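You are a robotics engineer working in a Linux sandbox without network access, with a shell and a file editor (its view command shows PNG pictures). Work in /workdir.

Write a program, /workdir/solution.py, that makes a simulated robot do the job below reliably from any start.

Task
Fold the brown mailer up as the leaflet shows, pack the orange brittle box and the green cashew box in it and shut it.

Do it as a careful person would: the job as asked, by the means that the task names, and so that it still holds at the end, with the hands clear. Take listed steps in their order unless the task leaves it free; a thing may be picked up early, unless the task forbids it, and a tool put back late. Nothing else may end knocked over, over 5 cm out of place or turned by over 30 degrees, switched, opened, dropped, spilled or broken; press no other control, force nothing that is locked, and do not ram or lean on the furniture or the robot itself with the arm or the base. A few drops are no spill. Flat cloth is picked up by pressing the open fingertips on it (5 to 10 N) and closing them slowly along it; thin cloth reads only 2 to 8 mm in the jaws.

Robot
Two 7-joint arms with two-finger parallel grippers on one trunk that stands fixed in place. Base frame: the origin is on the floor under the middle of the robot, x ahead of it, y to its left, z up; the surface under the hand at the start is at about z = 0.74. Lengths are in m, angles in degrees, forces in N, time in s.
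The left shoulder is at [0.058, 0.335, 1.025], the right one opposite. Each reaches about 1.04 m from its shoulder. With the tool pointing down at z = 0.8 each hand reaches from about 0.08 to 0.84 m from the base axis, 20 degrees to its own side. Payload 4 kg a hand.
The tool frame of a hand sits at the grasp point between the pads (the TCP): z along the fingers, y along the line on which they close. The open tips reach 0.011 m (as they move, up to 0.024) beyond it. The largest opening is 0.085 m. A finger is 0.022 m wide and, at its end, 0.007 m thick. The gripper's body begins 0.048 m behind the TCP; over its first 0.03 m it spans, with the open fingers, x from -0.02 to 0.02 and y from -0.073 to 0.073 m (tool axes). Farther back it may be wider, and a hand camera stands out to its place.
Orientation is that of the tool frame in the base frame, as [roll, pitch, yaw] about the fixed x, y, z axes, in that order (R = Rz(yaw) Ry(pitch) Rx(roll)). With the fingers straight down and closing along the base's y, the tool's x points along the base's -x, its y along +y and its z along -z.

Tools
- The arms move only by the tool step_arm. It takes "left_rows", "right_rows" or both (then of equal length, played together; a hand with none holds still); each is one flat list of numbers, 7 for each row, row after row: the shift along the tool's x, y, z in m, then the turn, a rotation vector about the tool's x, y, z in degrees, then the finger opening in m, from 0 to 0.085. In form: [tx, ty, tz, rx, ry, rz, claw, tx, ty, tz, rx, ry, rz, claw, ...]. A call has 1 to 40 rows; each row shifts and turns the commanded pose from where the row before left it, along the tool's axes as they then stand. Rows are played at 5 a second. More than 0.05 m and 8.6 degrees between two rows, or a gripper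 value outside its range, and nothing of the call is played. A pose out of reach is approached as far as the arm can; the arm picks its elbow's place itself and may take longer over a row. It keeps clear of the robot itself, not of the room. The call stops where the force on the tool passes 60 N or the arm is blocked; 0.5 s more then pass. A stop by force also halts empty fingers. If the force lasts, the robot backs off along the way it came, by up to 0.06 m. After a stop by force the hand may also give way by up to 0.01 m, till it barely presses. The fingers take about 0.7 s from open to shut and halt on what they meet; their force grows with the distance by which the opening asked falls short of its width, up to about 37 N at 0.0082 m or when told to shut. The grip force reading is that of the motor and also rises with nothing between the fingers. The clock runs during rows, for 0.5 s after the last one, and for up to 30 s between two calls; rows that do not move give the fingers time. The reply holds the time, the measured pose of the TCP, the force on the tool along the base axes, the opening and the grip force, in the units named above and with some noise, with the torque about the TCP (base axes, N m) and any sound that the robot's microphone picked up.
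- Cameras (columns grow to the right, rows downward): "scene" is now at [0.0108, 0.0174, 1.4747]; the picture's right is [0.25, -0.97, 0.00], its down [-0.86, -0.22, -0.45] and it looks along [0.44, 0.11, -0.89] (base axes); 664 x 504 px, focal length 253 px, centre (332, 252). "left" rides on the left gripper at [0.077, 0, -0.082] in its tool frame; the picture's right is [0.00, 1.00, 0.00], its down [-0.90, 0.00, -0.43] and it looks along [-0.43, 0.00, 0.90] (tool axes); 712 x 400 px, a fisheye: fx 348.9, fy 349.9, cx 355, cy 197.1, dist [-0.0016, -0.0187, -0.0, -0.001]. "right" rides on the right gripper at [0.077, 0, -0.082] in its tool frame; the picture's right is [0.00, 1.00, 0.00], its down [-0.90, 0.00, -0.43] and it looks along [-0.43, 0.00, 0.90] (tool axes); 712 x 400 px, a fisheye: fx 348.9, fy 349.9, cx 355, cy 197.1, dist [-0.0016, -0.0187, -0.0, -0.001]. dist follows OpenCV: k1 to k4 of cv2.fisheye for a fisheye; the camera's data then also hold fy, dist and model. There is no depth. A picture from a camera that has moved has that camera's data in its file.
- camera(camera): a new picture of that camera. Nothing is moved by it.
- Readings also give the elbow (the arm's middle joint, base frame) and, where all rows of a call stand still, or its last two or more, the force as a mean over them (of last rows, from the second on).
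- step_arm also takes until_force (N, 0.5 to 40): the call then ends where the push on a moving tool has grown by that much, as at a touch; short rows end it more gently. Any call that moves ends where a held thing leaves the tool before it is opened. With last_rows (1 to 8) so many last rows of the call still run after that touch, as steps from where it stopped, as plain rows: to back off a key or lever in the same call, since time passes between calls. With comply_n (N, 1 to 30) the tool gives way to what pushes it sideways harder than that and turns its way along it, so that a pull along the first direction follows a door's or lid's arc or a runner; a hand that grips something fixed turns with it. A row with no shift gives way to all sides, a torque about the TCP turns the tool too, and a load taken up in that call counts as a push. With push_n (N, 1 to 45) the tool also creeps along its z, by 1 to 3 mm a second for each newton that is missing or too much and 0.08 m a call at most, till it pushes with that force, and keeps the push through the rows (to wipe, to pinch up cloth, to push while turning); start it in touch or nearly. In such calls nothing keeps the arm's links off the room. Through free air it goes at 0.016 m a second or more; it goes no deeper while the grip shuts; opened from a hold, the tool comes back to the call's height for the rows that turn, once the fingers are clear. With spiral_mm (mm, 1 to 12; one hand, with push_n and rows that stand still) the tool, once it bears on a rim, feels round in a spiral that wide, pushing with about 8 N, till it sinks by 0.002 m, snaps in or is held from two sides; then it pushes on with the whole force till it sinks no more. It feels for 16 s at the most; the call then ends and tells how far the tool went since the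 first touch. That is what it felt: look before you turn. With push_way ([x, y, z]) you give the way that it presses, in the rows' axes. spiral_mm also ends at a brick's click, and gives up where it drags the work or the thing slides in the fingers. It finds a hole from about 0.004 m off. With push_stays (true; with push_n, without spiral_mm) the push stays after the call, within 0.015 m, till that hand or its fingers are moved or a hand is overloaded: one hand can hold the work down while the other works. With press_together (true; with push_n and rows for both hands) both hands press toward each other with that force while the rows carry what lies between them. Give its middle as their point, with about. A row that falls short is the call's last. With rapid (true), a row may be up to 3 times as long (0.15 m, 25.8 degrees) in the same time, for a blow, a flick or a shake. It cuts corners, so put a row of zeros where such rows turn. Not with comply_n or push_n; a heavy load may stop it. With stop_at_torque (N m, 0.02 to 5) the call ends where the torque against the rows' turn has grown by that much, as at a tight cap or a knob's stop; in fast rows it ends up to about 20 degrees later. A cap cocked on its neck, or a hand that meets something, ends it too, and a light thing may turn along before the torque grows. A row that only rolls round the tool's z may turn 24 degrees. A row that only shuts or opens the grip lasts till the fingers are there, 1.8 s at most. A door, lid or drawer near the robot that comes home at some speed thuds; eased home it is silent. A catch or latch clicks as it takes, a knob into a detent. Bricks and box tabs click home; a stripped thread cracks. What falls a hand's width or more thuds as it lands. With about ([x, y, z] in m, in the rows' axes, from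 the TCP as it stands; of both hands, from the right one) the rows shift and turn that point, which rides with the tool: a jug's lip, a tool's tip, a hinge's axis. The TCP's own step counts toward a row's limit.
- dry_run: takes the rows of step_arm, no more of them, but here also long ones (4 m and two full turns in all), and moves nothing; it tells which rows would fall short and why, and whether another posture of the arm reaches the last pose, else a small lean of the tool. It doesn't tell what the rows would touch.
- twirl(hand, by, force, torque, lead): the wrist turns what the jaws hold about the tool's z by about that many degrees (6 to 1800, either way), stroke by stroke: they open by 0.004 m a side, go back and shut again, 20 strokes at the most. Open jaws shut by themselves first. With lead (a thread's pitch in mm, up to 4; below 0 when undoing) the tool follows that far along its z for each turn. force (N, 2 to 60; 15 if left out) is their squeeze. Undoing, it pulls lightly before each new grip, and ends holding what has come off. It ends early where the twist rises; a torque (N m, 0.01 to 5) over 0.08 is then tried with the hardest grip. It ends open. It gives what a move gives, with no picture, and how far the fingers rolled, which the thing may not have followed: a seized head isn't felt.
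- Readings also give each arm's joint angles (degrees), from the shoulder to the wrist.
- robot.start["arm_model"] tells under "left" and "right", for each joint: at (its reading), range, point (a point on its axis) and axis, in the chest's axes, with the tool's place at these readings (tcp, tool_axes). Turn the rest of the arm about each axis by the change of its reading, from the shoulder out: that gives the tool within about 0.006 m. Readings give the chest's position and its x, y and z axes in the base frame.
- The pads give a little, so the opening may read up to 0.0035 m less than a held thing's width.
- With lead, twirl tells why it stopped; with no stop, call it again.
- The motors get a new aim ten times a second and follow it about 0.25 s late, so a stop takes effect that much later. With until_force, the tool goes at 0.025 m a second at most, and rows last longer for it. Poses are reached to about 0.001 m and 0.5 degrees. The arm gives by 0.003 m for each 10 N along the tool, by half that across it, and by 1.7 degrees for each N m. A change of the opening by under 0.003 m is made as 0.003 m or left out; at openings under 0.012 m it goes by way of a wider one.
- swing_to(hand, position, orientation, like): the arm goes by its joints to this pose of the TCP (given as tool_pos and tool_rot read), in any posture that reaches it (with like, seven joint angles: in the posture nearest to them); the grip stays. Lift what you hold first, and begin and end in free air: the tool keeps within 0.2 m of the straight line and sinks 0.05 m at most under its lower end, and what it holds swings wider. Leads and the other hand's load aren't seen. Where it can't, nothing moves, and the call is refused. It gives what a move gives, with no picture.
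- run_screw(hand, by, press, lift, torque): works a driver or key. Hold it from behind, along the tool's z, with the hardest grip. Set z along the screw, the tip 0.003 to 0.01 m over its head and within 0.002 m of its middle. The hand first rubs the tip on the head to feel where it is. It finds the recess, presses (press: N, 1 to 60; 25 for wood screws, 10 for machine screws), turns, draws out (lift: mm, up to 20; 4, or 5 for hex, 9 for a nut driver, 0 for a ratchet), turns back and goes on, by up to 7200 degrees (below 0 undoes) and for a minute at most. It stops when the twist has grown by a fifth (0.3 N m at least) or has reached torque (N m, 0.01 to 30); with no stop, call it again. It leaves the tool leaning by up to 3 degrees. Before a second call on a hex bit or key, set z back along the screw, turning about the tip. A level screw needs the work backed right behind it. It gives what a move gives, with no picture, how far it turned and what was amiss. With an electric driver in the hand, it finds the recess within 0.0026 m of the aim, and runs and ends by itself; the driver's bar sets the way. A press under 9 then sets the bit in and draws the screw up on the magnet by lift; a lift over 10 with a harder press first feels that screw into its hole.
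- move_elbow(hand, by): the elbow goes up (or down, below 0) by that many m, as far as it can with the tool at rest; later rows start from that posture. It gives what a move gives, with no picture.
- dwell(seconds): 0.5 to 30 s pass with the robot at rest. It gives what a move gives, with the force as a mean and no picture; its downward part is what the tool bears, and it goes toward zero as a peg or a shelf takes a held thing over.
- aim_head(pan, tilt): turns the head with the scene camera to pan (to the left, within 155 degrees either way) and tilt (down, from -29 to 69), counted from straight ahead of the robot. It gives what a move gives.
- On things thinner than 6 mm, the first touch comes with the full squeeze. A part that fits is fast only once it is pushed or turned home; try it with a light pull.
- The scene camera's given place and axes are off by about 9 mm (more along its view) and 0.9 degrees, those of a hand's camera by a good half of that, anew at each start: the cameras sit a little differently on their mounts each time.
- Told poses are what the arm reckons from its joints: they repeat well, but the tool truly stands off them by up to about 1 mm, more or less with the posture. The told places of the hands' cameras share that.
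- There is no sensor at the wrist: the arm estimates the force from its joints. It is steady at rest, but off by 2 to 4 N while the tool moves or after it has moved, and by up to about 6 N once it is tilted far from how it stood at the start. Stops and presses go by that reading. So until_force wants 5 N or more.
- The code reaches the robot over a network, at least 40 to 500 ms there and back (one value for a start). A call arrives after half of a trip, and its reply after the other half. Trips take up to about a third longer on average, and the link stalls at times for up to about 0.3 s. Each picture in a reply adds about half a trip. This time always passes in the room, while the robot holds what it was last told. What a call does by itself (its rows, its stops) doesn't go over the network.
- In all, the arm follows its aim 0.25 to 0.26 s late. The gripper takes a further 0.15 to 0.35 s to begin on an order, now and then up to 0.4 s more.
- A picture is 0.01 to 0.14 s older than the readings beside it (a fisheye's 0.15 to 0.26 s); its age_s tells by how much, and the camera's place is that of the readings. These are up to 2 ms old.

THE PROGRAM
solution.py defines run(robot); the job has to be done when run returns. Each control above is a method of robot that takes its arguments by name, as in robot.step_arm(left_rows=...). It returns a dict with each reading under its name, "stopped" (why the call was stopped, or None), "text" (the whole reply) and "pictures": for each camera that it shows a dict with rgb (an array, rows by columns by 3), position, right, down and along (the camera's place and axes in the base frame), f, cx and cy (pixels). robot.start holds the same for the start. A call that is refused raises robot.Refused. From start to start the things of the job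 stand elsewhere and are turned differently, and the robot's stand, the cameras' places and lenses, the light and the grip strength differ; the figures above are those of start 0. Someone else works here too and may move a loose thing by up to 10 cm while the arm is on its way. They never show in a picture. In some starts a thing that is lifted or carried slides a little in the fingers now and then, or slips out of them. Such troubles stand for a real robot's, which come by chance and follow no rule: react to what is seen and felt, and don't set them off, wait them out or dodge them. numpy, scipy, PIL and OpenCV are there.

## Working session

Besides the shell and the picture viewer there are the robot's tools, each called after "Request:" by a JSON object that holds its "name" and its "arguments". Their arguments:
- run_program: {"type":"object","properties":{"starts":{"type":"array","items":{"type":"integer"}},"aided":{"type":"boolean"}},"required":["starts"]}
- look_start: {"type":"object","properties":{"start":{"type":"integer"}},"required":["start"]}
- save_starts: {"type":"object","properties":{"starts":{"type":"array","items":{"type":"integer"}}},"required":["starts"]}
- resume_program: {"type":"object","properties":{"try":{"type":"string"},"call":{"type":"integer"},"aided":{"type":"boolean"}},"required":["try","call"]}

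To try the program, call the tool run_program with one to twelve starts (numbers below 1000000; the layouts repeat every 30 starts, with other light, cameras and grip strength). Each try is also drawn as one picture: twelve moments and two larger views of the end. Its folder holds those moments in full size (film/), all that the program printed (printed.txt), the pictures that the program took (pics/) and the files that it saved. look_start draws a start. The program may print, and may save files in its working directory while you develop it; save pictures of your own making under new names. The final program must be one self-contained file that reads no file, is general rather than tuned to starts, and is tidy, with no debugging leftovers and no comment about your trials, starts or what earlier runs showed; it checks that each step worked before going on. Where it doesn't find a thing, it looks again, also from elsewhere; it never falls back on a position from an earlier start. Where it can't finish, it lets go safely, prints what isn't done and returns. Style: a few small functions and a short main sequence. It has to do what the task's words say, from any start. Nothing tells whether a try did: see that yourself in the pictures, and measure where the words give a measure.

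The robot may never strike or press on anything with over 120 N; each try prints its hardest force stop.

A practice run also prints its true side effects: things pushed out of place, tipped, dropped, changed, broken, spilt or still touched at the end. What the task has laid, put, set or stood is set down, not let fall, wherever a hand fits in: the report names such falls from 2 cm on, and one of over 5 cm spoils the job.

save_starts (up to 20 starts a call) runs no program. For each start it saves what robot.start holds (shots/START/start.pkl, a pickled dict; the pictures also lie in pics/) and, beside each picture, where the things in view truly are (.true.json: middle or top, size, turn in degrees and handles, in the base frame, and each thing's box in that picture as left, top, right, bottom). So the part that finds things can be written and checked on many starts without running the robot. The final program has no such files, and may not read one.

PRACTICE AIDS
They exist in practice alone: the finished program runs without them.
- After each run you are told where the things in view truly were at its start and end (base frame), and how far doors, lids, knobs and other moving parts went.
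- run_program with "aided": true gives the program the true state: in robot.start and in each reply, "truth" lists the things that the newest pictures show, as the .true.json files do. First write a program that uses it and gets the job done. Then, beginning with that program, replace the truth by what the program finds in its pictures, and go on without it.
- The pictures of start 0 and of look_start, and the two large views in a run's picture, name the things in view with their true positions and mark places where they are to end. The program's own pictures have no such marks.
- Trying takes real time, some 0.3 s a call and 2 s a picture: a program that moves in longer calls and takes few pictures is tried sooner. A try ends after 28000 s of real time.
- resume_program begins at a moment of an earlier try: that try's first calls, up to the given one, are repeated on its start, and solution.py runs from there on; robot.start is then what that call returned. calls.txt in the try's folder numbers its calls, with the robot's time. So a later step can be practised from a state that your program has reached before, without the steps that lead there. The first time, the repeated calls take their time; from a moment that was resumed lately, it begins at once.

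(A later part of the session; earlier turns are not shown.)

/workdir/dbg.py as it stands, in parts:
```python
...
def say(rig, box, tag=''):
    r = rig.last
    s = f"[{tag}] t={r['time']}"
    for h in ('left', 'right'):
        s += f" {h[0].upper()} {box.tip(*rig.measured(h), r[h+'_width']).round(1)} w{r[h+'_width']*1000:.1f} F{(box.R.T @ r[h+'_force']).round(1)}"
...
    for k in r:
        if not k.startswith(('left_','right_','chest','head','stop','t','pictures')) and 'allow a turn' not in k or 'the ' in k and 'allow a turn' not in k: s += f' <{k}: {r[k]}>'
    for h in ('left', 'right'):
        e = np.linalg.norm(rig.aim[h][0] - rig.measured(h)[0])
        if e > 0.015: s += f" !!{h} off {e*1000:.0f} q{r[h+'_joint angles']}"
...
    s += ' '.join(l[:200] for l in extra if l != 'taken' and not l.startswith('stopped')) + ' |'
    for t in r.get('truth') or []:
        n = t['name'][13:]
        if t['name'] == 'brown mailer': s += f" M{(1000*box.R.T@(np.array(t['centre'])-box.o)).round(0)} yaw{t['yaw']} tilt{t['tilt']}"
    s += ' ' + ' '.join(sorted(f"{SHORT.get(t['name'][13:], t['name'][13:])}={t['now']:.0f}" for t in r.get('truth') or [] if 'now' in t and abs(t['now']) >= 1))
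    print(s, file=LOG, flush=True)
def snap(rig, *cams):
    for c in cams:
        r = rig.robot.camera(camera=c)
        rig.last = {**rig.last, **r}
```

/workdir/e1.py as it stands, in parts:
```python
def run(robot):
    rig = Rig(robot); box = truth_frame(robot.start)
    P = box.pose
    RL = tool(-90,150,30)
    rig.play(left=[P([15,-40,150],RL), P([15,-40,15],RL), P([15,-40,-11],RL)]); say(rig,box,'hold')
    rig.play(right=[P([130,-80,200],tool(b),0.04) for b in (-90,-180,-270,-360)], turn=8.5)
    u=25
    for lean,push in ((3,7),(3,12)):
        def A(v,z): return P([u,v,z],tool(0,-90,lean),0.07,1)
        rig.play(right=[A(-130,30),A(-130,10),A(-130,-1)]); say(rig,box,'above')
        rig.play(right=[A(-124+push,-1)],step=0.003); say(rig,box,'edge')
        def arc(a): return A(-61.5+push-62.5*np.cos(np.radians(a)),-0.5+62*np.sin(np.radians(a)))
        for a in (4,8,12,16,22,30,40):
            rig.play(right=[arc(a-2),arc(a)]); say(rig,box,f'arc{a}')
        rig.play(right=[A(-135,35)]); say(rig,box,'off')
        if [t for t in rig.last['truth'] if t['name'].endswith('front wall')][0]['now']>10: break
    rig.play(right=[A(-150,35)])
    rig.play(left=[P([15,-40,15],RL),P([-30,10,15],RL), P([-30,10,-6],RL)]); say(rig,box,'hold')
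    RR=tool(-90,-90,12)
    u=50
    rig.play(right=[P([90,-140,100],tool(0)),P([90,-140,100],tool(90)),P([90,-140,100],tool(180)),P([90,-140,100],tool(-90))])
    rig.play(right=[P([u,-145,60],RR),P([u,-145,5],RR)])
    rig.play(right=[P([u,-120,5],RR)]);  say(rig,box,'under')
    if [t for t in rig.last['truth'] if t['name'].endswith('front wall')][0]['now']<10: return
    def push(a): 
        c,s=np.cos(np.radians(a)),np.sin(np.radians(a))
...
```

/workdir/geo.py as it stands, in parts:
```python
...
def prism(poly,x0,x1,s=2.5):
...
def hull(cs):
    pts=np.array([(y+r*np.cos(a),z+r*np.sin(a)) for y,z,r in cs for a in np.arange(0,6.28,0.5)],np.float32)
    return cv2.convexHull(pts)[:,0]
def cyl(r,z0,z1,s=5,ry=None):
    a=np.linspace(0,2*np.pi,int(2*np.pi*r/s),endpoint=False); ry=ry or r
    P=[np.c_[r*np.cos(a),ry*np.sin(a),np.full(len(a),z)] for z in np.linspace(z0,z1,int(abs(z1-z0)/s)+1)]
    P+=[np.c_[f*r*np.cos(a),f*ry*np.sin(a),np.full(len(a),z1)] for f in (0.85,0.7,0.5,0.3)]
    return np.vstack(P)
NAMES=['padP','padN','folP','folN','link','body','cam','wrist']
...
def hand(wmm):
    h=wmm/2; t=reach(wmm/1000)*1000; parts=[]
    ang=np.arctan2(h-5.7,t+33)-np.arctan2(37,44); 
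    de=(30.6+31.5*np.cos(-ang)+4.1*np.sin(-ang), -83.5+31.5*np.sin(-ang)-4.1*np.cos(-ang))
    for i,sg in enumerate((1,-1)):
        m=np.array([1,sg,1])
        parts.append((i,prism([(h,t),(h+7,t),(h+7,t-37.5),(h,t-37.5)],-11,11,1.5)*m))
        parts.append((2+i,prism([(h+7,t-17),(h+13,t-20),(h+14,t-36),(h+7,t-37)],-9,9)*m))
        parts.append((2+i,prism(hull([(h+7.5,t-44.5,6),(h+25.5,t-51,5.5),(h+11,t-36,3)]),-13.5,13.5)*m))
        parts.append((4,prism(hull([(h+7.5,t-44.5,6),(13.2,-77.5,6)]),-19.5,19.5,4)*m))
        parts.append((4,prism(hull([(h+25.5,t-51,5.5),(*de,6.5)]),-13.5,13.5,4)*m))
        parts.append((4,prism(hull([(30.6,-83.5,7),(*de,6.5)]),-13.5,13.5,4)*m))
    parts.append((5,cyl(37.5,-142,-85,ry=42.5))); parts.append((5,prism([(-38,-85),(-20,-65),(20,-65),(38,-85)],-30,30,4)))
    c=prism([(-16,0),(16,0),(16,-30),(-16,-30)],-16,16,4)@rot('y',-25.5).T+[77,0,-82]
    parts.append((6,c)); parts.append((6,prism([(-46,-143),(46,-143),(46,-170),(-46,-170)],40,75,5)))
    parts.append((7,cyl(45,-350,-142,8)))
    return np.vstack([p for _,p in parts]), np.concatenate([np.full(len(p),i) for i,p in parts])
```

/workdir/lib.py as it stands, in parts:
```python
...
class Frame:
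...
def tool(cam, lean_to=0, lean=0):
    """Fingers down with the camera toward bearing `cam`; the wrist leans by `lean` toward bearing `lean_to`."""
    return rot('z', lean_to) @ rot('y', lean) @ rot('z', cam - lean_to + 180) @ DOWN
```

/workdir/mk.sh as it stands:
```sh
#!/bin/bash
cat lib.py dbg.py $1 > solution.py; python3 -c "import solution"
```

View /workdir/m.png

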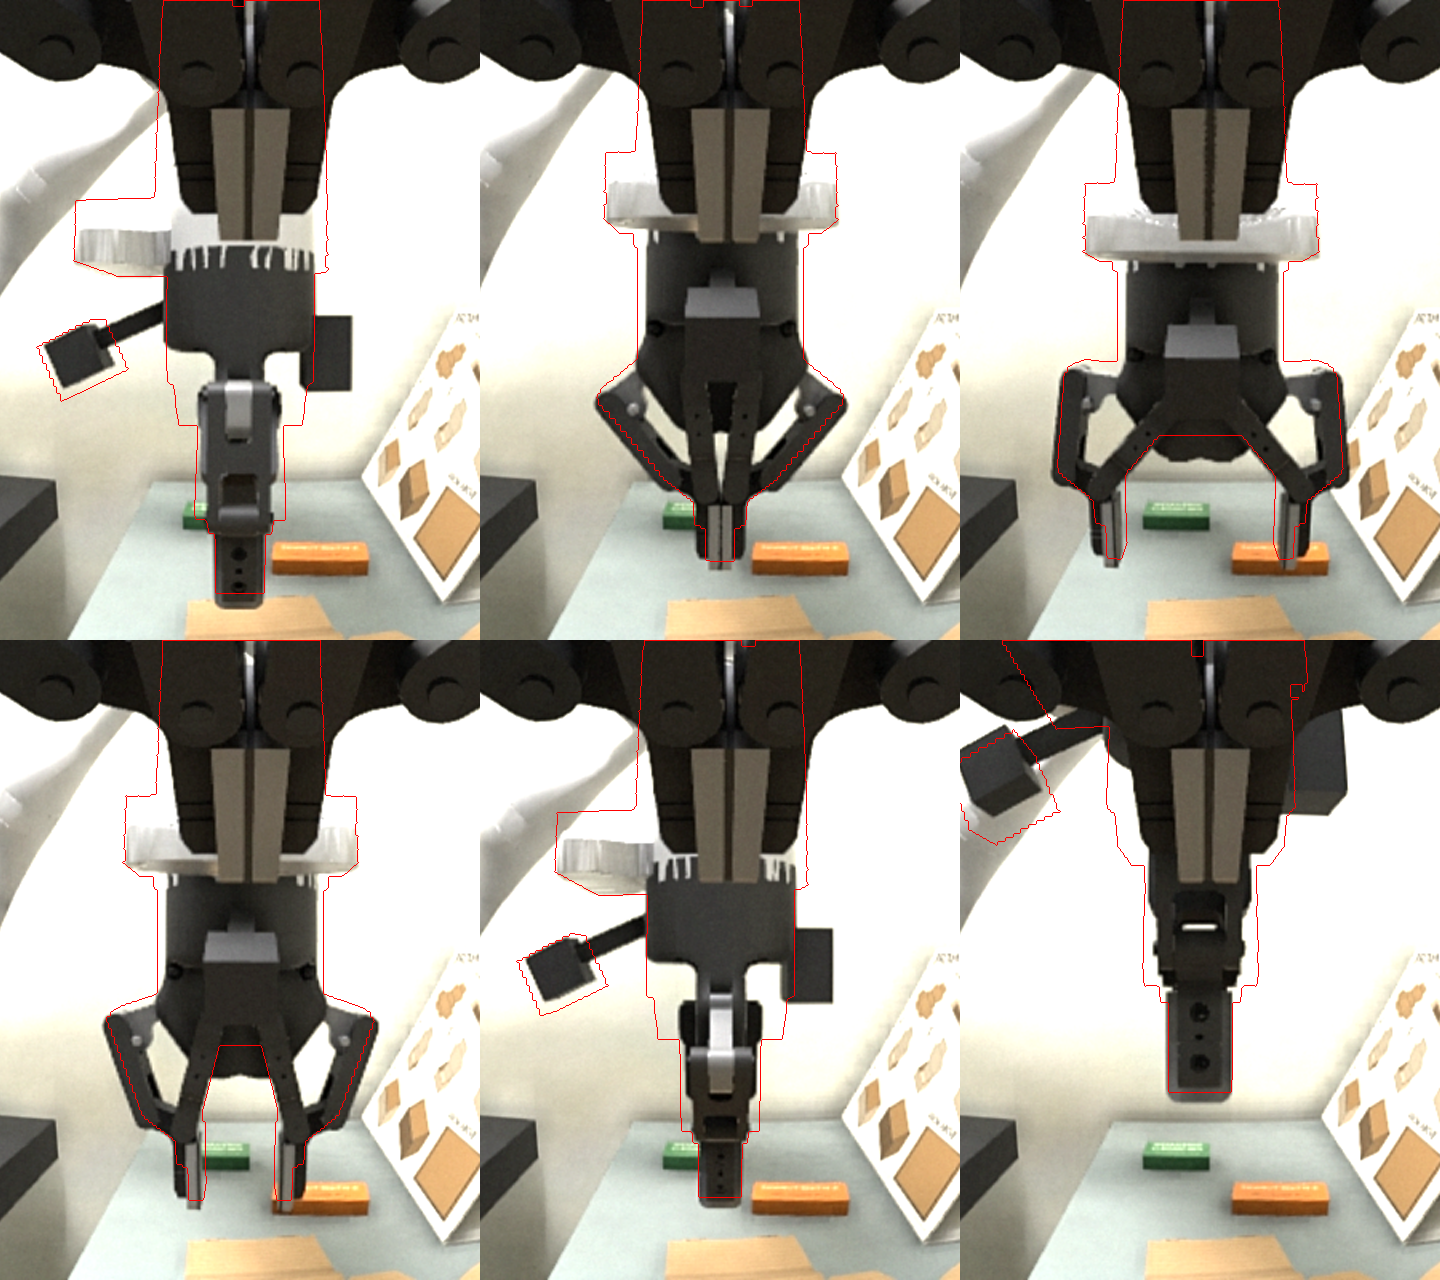

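```bash
cd /workdir; python3 - <<'E'
s=open('geo.py').read()
s=s.replace("[(h+7,t-17),(h+13,t-20),(h+14,t-36),(h+7,t-37)]","[(h+7,t-3),(h+11.5,t-5),(h+13.5,t-33),(h+7,t-37)]")
s=s.replace("hull([(h+7.5,t-44.5,6),(h+25.5,t-51,5.5),(h+11,t-36,3)])","hull([(h+7.5,t-42,6),(h+25.5,t-47,6),(h+11,t-35,3)])")
s=s.replace("hull([(h+7.5,t-44.5,6),(13.2,-77.5,6)]),-19.5,19.5","hull([(h+7.5,t-42,6),(13.2,-77.5,6)]),-18.5,18.5")
s=s.replace("hull([(h+25.5,t-51,5.5),(*de,6.5)])","hull([(h+25.5,t-47,6),(*de,8)])")
s=s.replace("parts.append((5,cyl(37.5,-142,-85,ry=42.5))); parts.append((5,prism([(-38,-85),(-20,-65),(20,-65),(38,-85)],-30,30,4)))",
"parts.append((5,cyl(37.5,-142,-92,ry=40))); parts.append((5,prism([(-42,-92),(-36,-66),(-18,-48),(18,-48),(36,-66),(42,-92)],-18,18,4)))\n    parts.append((5,prism([(-20,-72),(20,-72),(20,-112),(-20,-112)],-56,-30,4)))")
s=s.replace("prism([(-16,0),(16,0),(16,-30),(-16,-30)],-16,16,4)","prism([(-15,0),(15,0),(15,-28),(-15,-28)],-14,14,4)")
s+='''
T=1.35
def mir(p): return [(-x,y) for x,y in p]
EAR=[(100,63),(158,63),(160,65),(160,106),(135,120),(100,123)]
WING=[(91.8,128),(100,128.5),(114,135),(126,146),(138,162),(147,179),(147,220),(91.8,238)]
PANELS={'base':(None,None,None,[(-103.3,-61.5),(103.3,-61.5),(103.3,61.5),(-103.3,61.5)]),
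 'F':('base',(0,-61.5),(-1,0),[(-101,-61.5),(101,-61.5),(101,-124),(-101,-124)]),
 'B':('base',(0,61.5),(1,0),[(-101,61.5),(101,61.5),(101,124.5),(-101,124.5)]),
 'LID':('B',(0,124.5),(1,0),[(-92,124.5),(92,124.5),(92,244),(-92,244)]),
 'T':('LID',(0,244),(1,0),[(-88,244),(88,244),(88,288),(83,299),(72,303.5),(-72,303.5),(-83,299),(-88,288)])}
for n,s in (('r',1),('l',-1)):
    f=(lambda p:p) if s>0 else mir
    PANELS[n+'be']=('B',(s*100,0),(0,-s),f(EAR)); PANELS[n+'fe']=('F',(s*100,0),(0,-s),f([(x,-y) for x,y in EAR]))
    PANELS[n+'w']=('LID',(s*91.8,0),(0,-s),f(WING))
    PANELS[n+'o']=('base',(s*103.3,0),(0,-s),f([(103.3,-62),(166.2,-62.5),(166.2,62.5),(103.3,62)]))
    PANELS[n+'t']=(n+'o',(s*166.2,0),(0,-s),f([(166.2,-60),(173.1,-60),(173.1,60),(166.2,60)]))
    PANELS[n+'i']=(n+'t',(s*173.1,0),(0,-s),f([(173.1,-59),(235.5,-56),(235.5,56),(173.1,59)]))
from scipy.spatial.transform import Rotation as Rot
def frames(ang):
    F={'base':(np.eye(3),np.array([0,0,T]))}
    for n,(par,pt,ax,_) in PANELS.items():
        if par is None: continue
        Q=Rot.from_rotvec(np.array([*ax,0])*ang.get(n,0),degrees=True).as_matrix(); p=np.array([*pt,0.])
        R,t=F[par]; F[n]=(R@Q,R@(p-Q@p)+t)
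    return F
def panel_dist(P,ang):
    out={}
    for n,(R,t) in frames(ang).items():
        L=(P-t)@R; poly=np.array(PANELS[n][3],float)
        if cv2.contourArea(poly.astype(np.float32),True)<0: poly=poly[::-1]
        e=np.roll(poly,-1,0)-poly; N=np.c_[e[:,1],-e[:,0]]; N/=np.linalg.norm(N,axis=1)[:,None]
        d2=(L[:,:2]@N.T-(poly*N).sum(1)).max(1); dz=np.abs(L[:,2])-T
        out[n]=np.where((d2>0)&(dz>0),np.hypot(d2,dz),np.maximum(d2,dz))
    return out
def cloud(pose,box):
    p,R,w=pose; H,ids=hand(round(w*1000)); return H@(box.R.T@R).T+1000*box.R.T@(p-box.o),ids
def report(box,left=None,right=None,ang={},near=6):
    s=''; C={}
    for h,pose in (('L',left),('R',right)):
        if pose is None: continue
        P,ids=C[h]=cloud(pose,box); d=panel_dist(P,ang); d['table']=P[:,2]; s+=f' {h}:'
        for n,v in d.items():
            for grp in (ids<2,ids>=2):
                i=np.flatnonzero(grp)[v[grp].argmin()]
                if v[i]<near: s+=f' {n}/{NAMES[ids[i]]} {v[i]:.1f}'
    if len(C)==2:
        d,j=cKDTree(C['L'][0]).query(C['R'][0]); i=d.argmin()
        s+=f" | hands {d[i]:.0f} (L {NAMES[C['L'][1][j[i]]]}, R {NAMES[C['R'][1][i]]})"
    return s
def draw(box,left=None,right=None,ang={},sc=0.9):
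    ims=[]
    for ax in ((0,2),(1,2),(0,1)):
        im=np.full((int(420*sc),int(520*sc),3),255,np.uint8); off=np.array([260,40 if ax[1]==2 else 180])
        px=lambda P: np.c_[(P[:,ax[0]]+off[0])*sc,(420-P[:,ax[1]]-off[1])*sc].astype(np.int32)
        for pose,col in ((left,(255,120,0)),(right,(0,0,255))):
            if pose is None: continue
            q=px(cloud(pose,box)[0]); q=q[(q[:,0]>=0)&(q[:,1]>=0)&(q[:,0]<im.shape[1])&(q[:,1]<im.shape[0])]; im[q[:,1],q[:,0]]=col
        for n,(R,t) in frames(ang).items():
            cv2.polylines(im,[px(np.c_[PANELS[n][3],np.zeros(len(PANELS[n][3]))]@R.T+t)],True,(0,110,0),1)
        ims.append(im)
    return np.hstack(ims)
'''
open('geo.py','w').write(s)
E
python3 - <<'E'
from geo import *; from lib import *
box=Frame(0.482,-0.13,-85); P=box.pose
A=lambda v,z,w=0.07,u=25: P([u,v,z],tool(0,-90,3),w,1)
print(report(box,P([15,-40,6],tool(-90,150,30)),A(-124,0)))
print(report(box,P([0,-35,6],tool(-90,150,35)),A(-124,0,0.06)))
for R in [(-90,180,45),(-90,160,45),(-90,135,45),(-90,90,45),(0,135,40),(0,90,35),(180,90,35),(90,90,35),(180,135,35)]:
  print(R,report(box,P([10,-40,7],tool(*R)),A(-124,0,0.05)), '\n      ',report(box,P([10,-40,7],tool(*R)),A(-100,44,0.05),{'F':45}))
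E
```

```text
 L: base/padP -1.3 base/folP 0.4 table/padP 0.2 table/folP 3.1 R: base/padN 1.0 base/folN 4.3 F/padP -0.0 table/padP -0.4 table/folP 2.6 | hands 0 (L folN, R folN)
 L: base/padP -1.2 base/folP -0.9 table/padP -0.6 table/folP 1.8 R: base/padN 0.6 base/folN 3.8 F/padP -0.0 F/folN 5.7 table/padP -0.4 table/folP 2.6 | hands 7 (L link, R link)
(-90, 180, 45)  L: base/padP -0.6 base/folP -0.3 table/padP 2.1 table/folP 2.4 R: base/padN 5.6 base/folN 5.7 F/padN -0.1 F/folN 3.3 table/padP -0.4 table/folP 2.6 | hands 11 (L link, R link) 
        L: base/padP -0.6 base/folP -0.3 table/padP 2.1 table/folP 2.4 R: F/padP -1.0 F/folP 1.8 | hands 9 (L link, R link)
(-90, 160, 45)  L: base/padP -1.2 base/folP -1.3 table/padP -0.3 table/folP 0.7 R: base/padN 5.6 base/folN 5.7 F/padN -0.1 F/folN 3.3 table/padP -0.4 table/folP 2.6 | hands 10 (L folN, R link) 
        L: base/padP -1.2 base/folP -1.3 table/padP -0.3 table/folP 0.7 R: F/padP -1.0 F/folP 1.8 | hands 9 (L link, R link)
(-90, 135, 45)  L: base/padP -1.3 base/folP -1.1 table/padP -2.0 table/folP 0.3 R: base/padN 5.6 base/folN 5.7 F/padN -0.1 F/folN 3.3 table/padP -0.4 table/folP 2.6 | hands 14 (L padN, R folN) 
        L: base/padP -1.3 base/folP -1.1 table/padP -2.0 table/folP 0.3 R: F/padP -1.0 F/folP 1.8 | hands 13 (L folN, R folN)
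(-90, 90, 45)  L: base/padP -1.3 base/folP 0.1 table/padP -0.8 table/folP 2.8 R: base/padN 5.6 base/folN 5.7 F/padN -0.1 F/folN 3.3 table/padP -0.4 table/folP 2.6 | hands 15 (L padN, R folN) 
        L: base/padP -1.3 base/folP 0.1 table/padP -0.8 table/folP 2.8 R: F/padP -1.0 F/folP 1.8 | hands 0 (L cam, R link)
(0, 135, 40)  L: base/padN -1.3 base/folN -1.2 table/padN -1.2 table/folN 1.5 R: base/padN 5.6 base/folN 5.7 F/padN -0.1 F/folN 3.3 table/padP -0.4 table/folP 2.6 | hands 10 (L folP, R link) 
        L: base/padN -1.3 base/folN -1.2 table/padN -1.2 table/folN 1.5 R: F/padP -1.0 F/folP 1.8 | hands 11 (L folP, R padN)
(0, 90, 35)  L: base/padN 0.3 base/folN 1.8 table/padN 3.0 table/folN 4.5 R: base/padN 5.6 base/folN 5.7 F/padN -0.1 F/folN 3.3 table/padP -0.4 table/folP 2.6 | hands 2 (L link, R link) 
        L: base/padN 0.3 base/folN 1.8 table/padN 3.0 table/folN 4.5 R: F/padP -1.0 F/folP 1.8 | hands 0 (L link, R link)
(180, 90, 35)  L: base/padP 0.3 base/folP 1.8 table/padP 3.0 table/folP 4.5 R: base/padN 5.6 base/folN 5.7 F/padN -0.1 F/folN 3.3 table/padP -0.4 table/folP 2.6 | hands 2 (L link, R link) 
        L: base/padP 0.3 base/folP 1.8 table/padP 3.0 table/folP 4.5 R: F/padP -1.0 F/folP 1.8 | hands 0 (L link, R link)
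(90, 90, 35)  L: base/padP -1.1 base/folP 1.6 table/padP 0.7 table/folP 4.3 R: base/padN 5.6 base/folN 5.7 F/padN -0.1 F/folN 3.3 table/padP -0.4 table/folP 2.6 | hands 11 (L link, R folN) 
        L: base/padP -1.1 base/folP 1.6 table/padP 0.7 table/folP 4.3 R: F/padP -1.0 F/folP 1.8 | hands 1 (L body, R link)
(180, 135, 35)  L: base/padP -1.1 base/folP 0.1 table/padP -0.3 table/folP 2.8 R: base/padN 5.6 base/folN 5.7 F/padN -0.1 F/folN 3.3 table/padP -0.4 table/folP 2.6 | hands 7 (L folN, R link) 
        L: base/padP -1.1 base/folP 0.1 table/padP -0.3 table/folP 2.8 R: F/padP -1.0 F/folP 1.8 | hands 3 (L body, R link)
```

```bash
cd /workdir; python3 - <<'E'
s=open('e1.py').read()
s=s.replace("RL = tool(-90,150,30)","RL = tool(-90,135,45)").replace("[15,-40,150]","[15,-32,150]").replace("[15,-40,15]","[15,-32,25]").replace("[15,-40,-11]","[15,-32,-6]")
s=s.replace("((3,7),(3,12))","((5,7),(5,12))").replace("0.07,1)","0.05,1)").replace("P([-30,10,15],RL), P([-30,10,-6],RL)","P([-30,10,25],RL), P([-30,10,-3],RL)")
s=s.replace("(4,8,12,16,22,30,40)","(5,10,15,22,40)").replace("[arc(a-2),arc(a)]","[arc(a-2.5),arc(a)] if a<40 else [arc(28),arc(34),arc(40)]")
open('e1.py','w').write(s)
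s=open('dbg.py').read()
s=s.replace("e > 0.015","e > 0.025").replace("        rig.last = {**rig.last, **r}\n","").replace("and 'allow a turn' not in k or","and 'allow a turn' not in k and k != 'taken' or")
open('dbg.py','w').write(s)
E
./mk.sh e1.py
```

```text
(no output)
```

Request:
{"name": "run_program", "arguments": {"starts": [2], "aided": true}}

```text
start 2: the program ran to its end; ended at 101 s after 34 calls; force stops 0; side effects: order box is still touched; picture: runs/016_start2/film.png
truly, at the start (base frame, m): brown mailer middle [0.482, -0.13, 0.741], turned -85.0 degrees; orange brittle box middle [0.53, 0.176, 0.749], turned -7.0 degrees; brown mailer inside top [0.486, -0.13, 0.743], turned -85.0 degrees; green cashew box middle [0.421, 0.306, 0.75], turned -1.0 degrees; brown mailer right outer wall middle [0.494, -0.264, 0.741], turned to 0.0 degrees (shut 90.0, open 0.0); brown mailer right wall top middle [0.497, -0.299, 0.741], turned to 0.0 degrees (shut 90.0, open 0.0); brown mailer right front ear middle [0.402, -0.265, 0.741], turned to -0.0 degrees (shut 90.0, open 0.0); brown mailer right back ear middle [0.585, -0.248, 0.741], turned to 0.0 degrees (shut 90.0, open 0.0); brown mailer right inner wall middle [0.5, -0.333, 0.741], turned to 0.0 degrees (shut 90.0, open 0.0); brown mailer front wall middle [0.389, -0.139, 0.741], turned to 0.0 degrees (shut 90.0, open 0.0); brown mailer back wall middle [0.574, -0.121, 0.741], turned to -0.0 degrees (shut 90.0, open 0.0); leaflet middle [0.728, 0.278, 0.873], turned -92.0 degrees; brown mailer right lid wing middle [0.677, -0.228, 0.741], turned to 0.0 degrees (shut 90.0, open 0.0); brown mailer left inner wall middle [0.463, 0.073, 0.741], turned to 0.0 degrees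 (shut 90.0, open 0.0); brown mailer lid middle [0.665, -0.113, 0.741], turned to -0.0 degrees (shut 90.0, open 0.0); brown mailer left wall top middle [0.466, 0.039, 0.741], turned to 0.0 degrees (shut 90.0, open 0.0)
truly, at the end (base frame, m): brown mailer middle [0.495, -0.132, 0.741], turned -80.0 degrees; orange brittle box middle [0.53, 0.176, 0.749], turned -7.0 degrees; brown mailer inside top [0.499, -0.131, 0.743], turned -80.0 degrees; green cashew box middle [0.421, 0.306, 0.75], turned -1.0 degrees; brown mailer front wall middle [0.413, -0.146, 0.764], turned to 46.1 degrees (shut 90.0, open 0.0); brown mailer back wall middle [0.586, -0.116, 0.741], turned to 0.0 degrees (shut 90.0, open 0.0); brown mailer left outer wall middle [0.472, 0.001, 0.742], turned to 0.2 degrees (shut 90.0, open 0.0); brown mailer right front ear middle [0.434, -0.271, 0.763], turned to 0.2 degrees (shut 90.0, open 0.0); brown mailer left back ear middle [0.564, 0.009, 0.742], turned to 0.2 degrees (shut 90.0, open 0.0); brown mailer left wall top middle [0.466, 0.036, 0.742], turned to -0.1 degrees (shut 90.0, open 0.0); brown mailer left front ear middle [0.392, -0.02, 0.763], turned to 0.0 degrees (shut 90.0, open 0.0); brown mailer right outer wall middle [0.517, -0.265, 0.742], turned to 0.1 degrees (shut 90.0, open 0.0); brown mailer left inner wall middle [0.461, 0.069, 0.742], turned to -0.0 degrees (shut 90.0, open 0.0); brown mailer lid middle [0.676, -0.101, 0.742], turned to -0.0 degrees (shut 90.0, open 0.0); brown mailer left lid wing middle [0.658, 0.013, 0.742], turned to 0.0 degrees (shut 90.0, open 0.0); brown mailer right wall top middle [0.523, -0.299, 0.742], turned to -0.0 degrees (shut 90.0, open 0.0)
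truly, parts that move: brown mailer right outer wall turns from 90 (shut) to 0 (open) degrees: 0 at the start, 0 to 0.2 on the way, 0.1 at the end; brown mailer right wall top turns from 90 (shut) to 0 (open) degrees: 0 at the start, 0 to 0 on the way, -0 at the end; brown mailer right front ear turns from 90 (shut) to 0 (open) degrees: -0 at the start, -0 to 0.2 on the way, 0.2 at the end; brown mailer right back ear turns from 90 (shut) to 0 (open) degrees: 0 at the start, 0 to 0.2 on the way, 0.2 at the end; brown mailer right inner wall turns from 90 (shut) to 0 (open) degrees: 0 at the start, 0 to 0 on the way, -0 at the end; brown mailer front wall turns from 90 (shut) to 0 (open) degrees: 0 at the start, 0 to 94.5 on the way, 46.1 at the end; brown mailer back wall turns from 90 (shut) to 0 (open) degrees: -0 at the start, -0 to -0 on the way, 0 at the end; brown mailer right lid wing turns from 90 (shut) to 0 (open) degrees: 0 at the start, 0 to 0 on the way, 0 at the end
```

```bash
cd /workdir; cat $(ls -d runs/* | tail -1)/log.txt
```

```text
[hold] t=4.4 L [ 16.  -32.3   9.1] w0.0 F[-5.8 -1.5 26.3] R [103.7  -1.2 226.4] w85.1 F[ 0.   0.2 -0.2] | M[0. 0. 1.] yaw-85.0 tilt0 
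[above] t=14.6 L [ 16.4 -32.2   9.1] w0.0 F[-5.7 -0.6 27.3] R [  25.2 -105.5    2.7] w50.0 F[0.7 0.6 2.5] | M[ 1. -0.  1.] yaw-85.0 tilt0 
[edge] t=16.1 L [ 16.8 -31.7   9.2] w0.0 F[-3.6 -0.2 26.4] R [ 25.2 -98.5   2.2] w51.4 F[-0.8 -9.4  5.8] | M[1. 1. 1.] yaw-85.0 tilt0 
[arc5] t=17.1 L [ 17.4 -30.7   9.1] w0.0 F[-4.1  0.1 25.4] R [ 25.4 -97.5   5.5] w51.1 F[-0.6 -8.2 -2.1] | M[1. 2. 1.] yaw-85.0 tilt0 F=3
[arc10] t=18.1 L [ 17.5 -30.5   9.1] w0.0 F[-3.9  0.2 25.6] R [ 26.  -96.9  10.8] w50.7 F[-1.3 -7.  -2.1] | M[1. 2. 1.] yaw-85.0 tilt0 F=8
[arc15] t=19.1 L [ 17.6 -30.4   9.1] w0.0 F[-3.8  0.2 25.6] R [ 25.5 -90.4  18.3] w50.0 F[-1.8 -0.3 -1.8] | M[1. 2. 1.] yaw-85.0 tilt0 
[arc22] t=20.1 L [ 17.7 -30.4   9.1] w0.0 F[-3.7  0.3 25.7] R [ 25.4 -87.4  25.3] w50.0 F[-0.3 -0.4 -1.5] | M[1. 2. 1.] yaw-85.0 tilt0 
[arc40] t=21.3 L [ 17.7 -30.3   9.1] w0.0 F[-3.8  0.3 25.6] R [ 25.  -77.6  41.9] w50.0 F[-0.1  0.9 -0.7] | M[1. 2. 1.] yaw-85.0 tilt0 
[off] t=22.3 L [ 17.7 -30.4   9.1] w0.0 F[-3.6  0.4 25.5] R [  25.1 -110.4   37.7] w50.0 F[-0.5 -0.3  0. ] | M[1. 2. 1.] yaw-85.0 tilt0 
[above] t=23.5 L [ 17.7 -30.3   9.1] w0.0 F[-3.6  0.4 25.4] R [  25.8 -104.9    2.8] w50.3 F[0.8 0.9 2.8] | M[1. 2. 1.] yaw-85.0 tilt0 
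[edge] t=25.2 L [ 18.  -28.7   9.2] w0.0 F[-3.1  2.6 24.8] R [ 25.7 -94.8   2.2] w52.2 F[ -3.  -11.4   6. ] | M[2. 4. 1.] yaw-84.0 tilt0 
[arc5] t=26.2 L [ 17.9 -27.9   9. ] w0.0 F[-2.5  2.2 25.8] R [ 26.3 -94.1   5.5] w51.1 F[-0.1 -8.8 -1.5] | M[2. 5. 1.] yaw-84.0 tilt0 F=3
[arc10] t=27.2 L [ 17.9 -27.9   9. ] w0.0 F[-2.4  2.1 25.6] R [ 26.4 -93.1  10.6] w51.1 F[ 0.5 -9.5 -2.1] | M[2. 5. 1.] yaw-84.0 tilt0 F=8
[arc15] t=28.2 L [ 17.9 -27.9   9. ] w0.0 F[-2.4  2.1 25.6] R [ 26.  -92.4  14.9] w51.1 F[ 0.7 -9.8 -2.5] | M[2. 5. 1.] yaw-84.0 tilt0 F=12
[arc22] t=29.2 L [ 18.  -27.8   9. ] w0.0 F[-2.4  2.2 25.6] R [ 26.  -90.6  22.2] w51.1 F[ 0.3 -9.9 -2.5] | M[2. 5. 1.] yaw-84.0 tilt0 F=19
[arc40] t=30.5 L [ 18.  -27.8   9. ] w0.0 F[-2.1  2.3 25.3] R [ 26.1 -79.8  40.8] w51.4 F[  1.3 -11.4   0.9] | M[2. 5. 1.] yaw-84.0 tilt0 F=38
[off] t=31.5 L [ 18.  -27.7   9. ] w0.0 F[-2.1  2.3 25.5] R [  25.3 -110.3   37.2] w50.0 F[-1.2  0.3  0.1] | M[2. 5. 1.] yaw-84.0 tilt0 F=13
[hold] t=34.1 L [-29.6  10.6   9.1] w0.0 F[-3.4 -0.3 22.4] R [  25.3 -124.6   37.9] w50.0 F[-1.  -0.3 -0.4] | M[1. 3. 1.] yaw-84.0 tilt0 F=13
[under] t=45.9 L [-28.9  13.6   9.1] w0.0 F[-2.6  3.  21.1] R [  51.5 -123.6    5. ] w0.0 F[ 0.3 -8.2  0.5] | M[2. 7. 1.] yaw-83.0 tilt0 F=15
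[push60] t=47.0 L [-29.   17.1   9.2] w0.0 F[-0.8  6.2 20.1] R [ 50.8 -96.2  28.8] w0.0 F[-0.3 -7.8  0.3] | M[ 2. 13.  1.] yaw-81.0 tilt0 F=48
[off] t=48.2 L [-28.9  17.1   9.1] w0.0 F[-1.1  5.9 20.5] R [  50.6 -106.9    9. ] w0.0 F[-0.2 -2.3  0.1] | M[ 2. 13.  1.] yaw-81.0 tilt0 F=31
[push90] t=49.9 L [-28.9  17.    9.1] w0.0 F[-1.1  5.9 20.5] R [ 50.1 -74.   41.9] w0.0 F[-1.  -3.3 -0.9] | M[ 2. 13.  1.] yaw-81.0 tilt0 F=72
[off] t=51.6 L [-28.9  17.    9.1] w0.0 F[-1.   5.8 20.5] R [  50.8 -106.5    8.4] w0.0 F[-0.1  0.7 -0.4] | M[ 2. 13.  1.] yaw-81.0 tilt0 F=34
[push105] t=53.3 L [-28.9  17.    9.1] w0.0 F[-0.9  6.  20.2] R [ 49.7 -64.5  44.1] w0.0 F[-2.9 -5.6 -1.6] | M[ 3. 13.  1.] yaw-81.0 tilt0 F=82
[off] t=55.2 L [-28.9  16.9   9.1] w0.0 F[-0.9  5.7 20.5] R [  50.3 -106.5    8.9] w0.0 F[-0.3  0.  -0.7] | M[ 3. 13.  1.] yaw-81.0 tilt0 F=39
[push120] t=57.2 L [-28.8  16.9   9.1] w0.0 F[-0.9  5.8 20.5] R [ 49.3 -54.4  44.6] w0.0 F[-1.5 -3.4 -0.2] | M[ 3. 13.  1.] yaw-81.0 tilt0 F=94
[off] t=59.2 L [-28.9  16.8   9.1] w0.0 F[-0.8  5.7 20.5] R [  50.5 -107.     8.5] w0.0 F[ 0.3  0.1 -1. ] | M[ 3. 13.  1.] yaw-81.0 tilt0 F=46
[dwell] t=79.8 L [-28.7  16.5   9. ] w0.0 F[-0.7  5.3 20.7] R [  50.6 -107.     8.8] w0.0 F[ 0.4  0.2 -1.2] | M[ 3. 13.  1.] yaw-80.0 tilt0 F=46
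[dwell] t=100.4 L [-28.6  16.1   9. ] w0.0 F[-0.6  4.9 20.9] R [  50.6 -106.9    8.8] w0.0 F[ 0.4  0.1 -1.1] | M[ 3. 13.  1.] yaw-80.0 tilt0 F=46
```

```bash
cd /workdir && ls && cat lib.py dbg.py mk.sh
```

```text
cam.py
dbg.py
e1.py
e2.py
geo.py
kin.py
lib.py
m.png
m2.png
mk.sh
pics
runs
shots
solution.py
start0
tab.py
v1.py
import re

import numpy as np
from scipy.spatial.transform import Rotation as Rot

TABLE = 0.740
DOWN = np.diag([-1.0, 1.0, -1.0])


def rot(axis, deg):
    return Rot.from_euler(axis, deg, degrees=True).as_matrix()


def reach(w):
    """How far the fingertips stand beyond the TCP at opening w."""
    return 0.011 + np.sqrt(0.0575 ** 2 - (w / 2 - 0.0057) ** 2) - 0.044


class Rig:
    def __init__(self, robot):
        self.robot = robot
        self.last = robot.start
        self.aim = {}
        for h in ('left', 'right'):
            self.sync(h)
            self.aim[h] = self.aim[h][:2] + (float(np.clip(self.last[h + '_width'], 0, 0.085)),)

    def measured(self, h):
        r = self.last
        return np.array(r[h + '_tool_pos']), rot('xyz', r[h + '_tool_rot'])

    def sync(self, h):
        self.aim[h] = self.measured(h) + (self.aim[h][2] if h in self.aim else 0,)

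    def resume(self, h, poses):
        """After a stop, take up the commanded pose where the robot has left it."""
        why = self.last['stopped']
        row = re.search(r'row (\d+)', why)
        k = min(int(row.group(1)), len(poses) - 1) if row else len(poses) - 1
        (a, Ra, _), (b, Rb, w) = poses[k - 1], poses[k]
        p, R = self.measured(h)
        if "row's line" in why:
            t = (p - a) @ (b - a) / max((b - a) @ (b - a), 1e-12)
            p, R = a + t * (b - a), Ra @ Rot.from_rotvec(np.clip(t, 0, 1) * Rot.from_matrix(Ra.T @ Rb).as_rotvec()).as_matrix()
        self.aim[h] = (p, R, w)

    def play(self, left=None, right=None, step=0.03, turn=8.0, **opts):
        paths = {h: p for h, p in (('left', left), ('right', right)) if p}
        count = max(len(p) for p in paths.values())
        poses = {h: [] for h in paths}
        at = {h: self.aim[h] for h in paths}
        for i in range(count):
            to = {h: p[min(i, len(p) - 1)] for h, p in paths.items()}
            rv = {h: Rot.from_matrix(at[h][1].T @ to[h][1]).as_rotvec() for h in paths}
            n = max(1, *(int(np.ceil(max(np.linalg.norm(to[h][0] - at[h][0]) / step,
                                         np.degrees(np.linalg.norm(rv[h])) / turn) - 1e-6)) for h in paths))
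            for h in paths:
                for t in np.arange(1, n + 1) / n:
                    poses[h].append((at[h][0] + t * (to[h][0] - at[h][0]),
                                     at[h][1] @ Rot.from_rotvec(t * rv[h]).as_matrix(),
                                     at[h][2] + t * (to[h][2] - at[h][2])))
            at = to
        for i in range(0, len(next(iter(poses.values()))), 40):
            rows = {}
            before = dict(self.aim)
            for h in paths:
                rows[h + '_rows'] = []
                for p, R, w in poses[h][i:i + 40]:
                    p0, R0, _ = self.aim[h]
                    rows[h + '_rows'] += [float(x) for x in (*R0.T @ (p - p0), *Rot.from_matrix(R0.T @ R).as_rotvec(degrees=True), np.clip(w, 0, 0.085))]
                    self.aim[h] = (p, R, w)
            self.last = self.robot.step_arm(**rows, **opts)
            if self.last['stopped']:
                for h in paths:
                    self.resume(h, [before[h]] + poses[h][i:i + 40])
                break
        return self.last


class Frame:
    def __init__(self, x, y, yaw):
        self.o = np.array([x, y, TABLE])
        self.R = rot('z', yaw)

    def pose(self, tip, R, w=0.0, side=0):
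        """tip in mm in the mailer's frame; R tool axes in that frame; side picks a finger."""
        R = self.R @ R
        return self.o + self.R @ (np.array(tip, float) / 1000) - R @ [0, side * w / 2, reach(w)], R, w

    def tip(self, p, R, w=0.0, side=0):
        return 1000 * self.R.T @ (p + R @ [0, side * w / 2, reach(w)] - self.o)


def tool(cam, lean_to=0, lean=0):
    """Fingers down with the camera toward bearing `cam`; the wrist leans by `lean` toward bearing `lean_to`."""
    return rot('z', lean_to) @ rot('y', lean) @ rot('z', cam - lean_to + 180) @ DOWN

LOG = open('log.txt', 'w') if __import__('os').getcwd() != '/workdir' else None

np.set_printoptions(suppress=True)
SHORT = {'front wall':'F','back wall':'B','lid':'LID','left front ear':'lfe','right front ear':'rfe','left back ear':'lbe','right back ear':'rbe','left outer wall':'lo','left wall top':'lt','left inner wall':'li','right outer wall':'ro','right wall top':'rt','right inner wall':'ri','left lid wing':'lw','right lid wing':'rw','tuck flap':'T'}
def truth_frame(r):
    t = [t for t in r['truth'] if t['name'] == 'brown mailer'][0]
    return Frame(t['centre'][0], t['centre'][1], t['yaw'])
def say(rig, box, tag=''):
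    r = rig.last
    s = f"[{tag}] t={r['time']}"
    for h in ('left', 'right'):
        s += f" {h[0].upper()} {box.tip(*rig.measured(h), r[h+'_width']).round(1)} w{r[h+'_width']*1000:.1f} F{(box.R.T @ r[h+'_force']).round(1)}"
    if r['stopped']: s += ' STOP ' + str(r['stopped'])[11:70]
    for k in r:
        if not k.startswith(('left_','right_','chest','head','stop','t','pictures')) and 'allow a turn' not in k and k != 'taken' or 'the ' in k and 'allow a turn' not in k: s += f' <{k}: {r[k]}>'
    for h in ('left', 'right'):
        e = np.linalg.norm(rig.aim[h][0] - rig.measured(h)[0])
        if e > 0.025: s += f" !!{h} off {e*1000:.0f} q{r[h+'_joint angles']}"
    extra = [l for l in r['text'].split('\n') if ':' not in l or l.split(':')[0] not in r]
    s += ' '.join(l[:200] for l in extra if l != 'taken' and not l.startswith('stopped')) + ' |'
    for t in r.get('truth') or []:
        n = t['name'][13:]
        if t['name'] == 'brown mailer': s += f" M{(1000*box.R.T@(np.array(t['centre'])-box.o)).round(0)} yaw{t['yaw']} tilt{t['tilt']}"
    s += ' ' + ' '.join(sorted(f"{SHORT.get(t['name'][13:], t['name'][13:])}={t['now']:.0f}" for t in r.get('truth') or [] if 'now' in t and abs(t['now']) >= 1))
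    print(s, file=LOG, flush=True)
def snap(rig, *cams):
    for c in cams:
        r = rig.robot.camera(camera=c)
#!/bin/bash
cat lib.py dbg.py $1 > solution.py; python3 -c "import solution"
```

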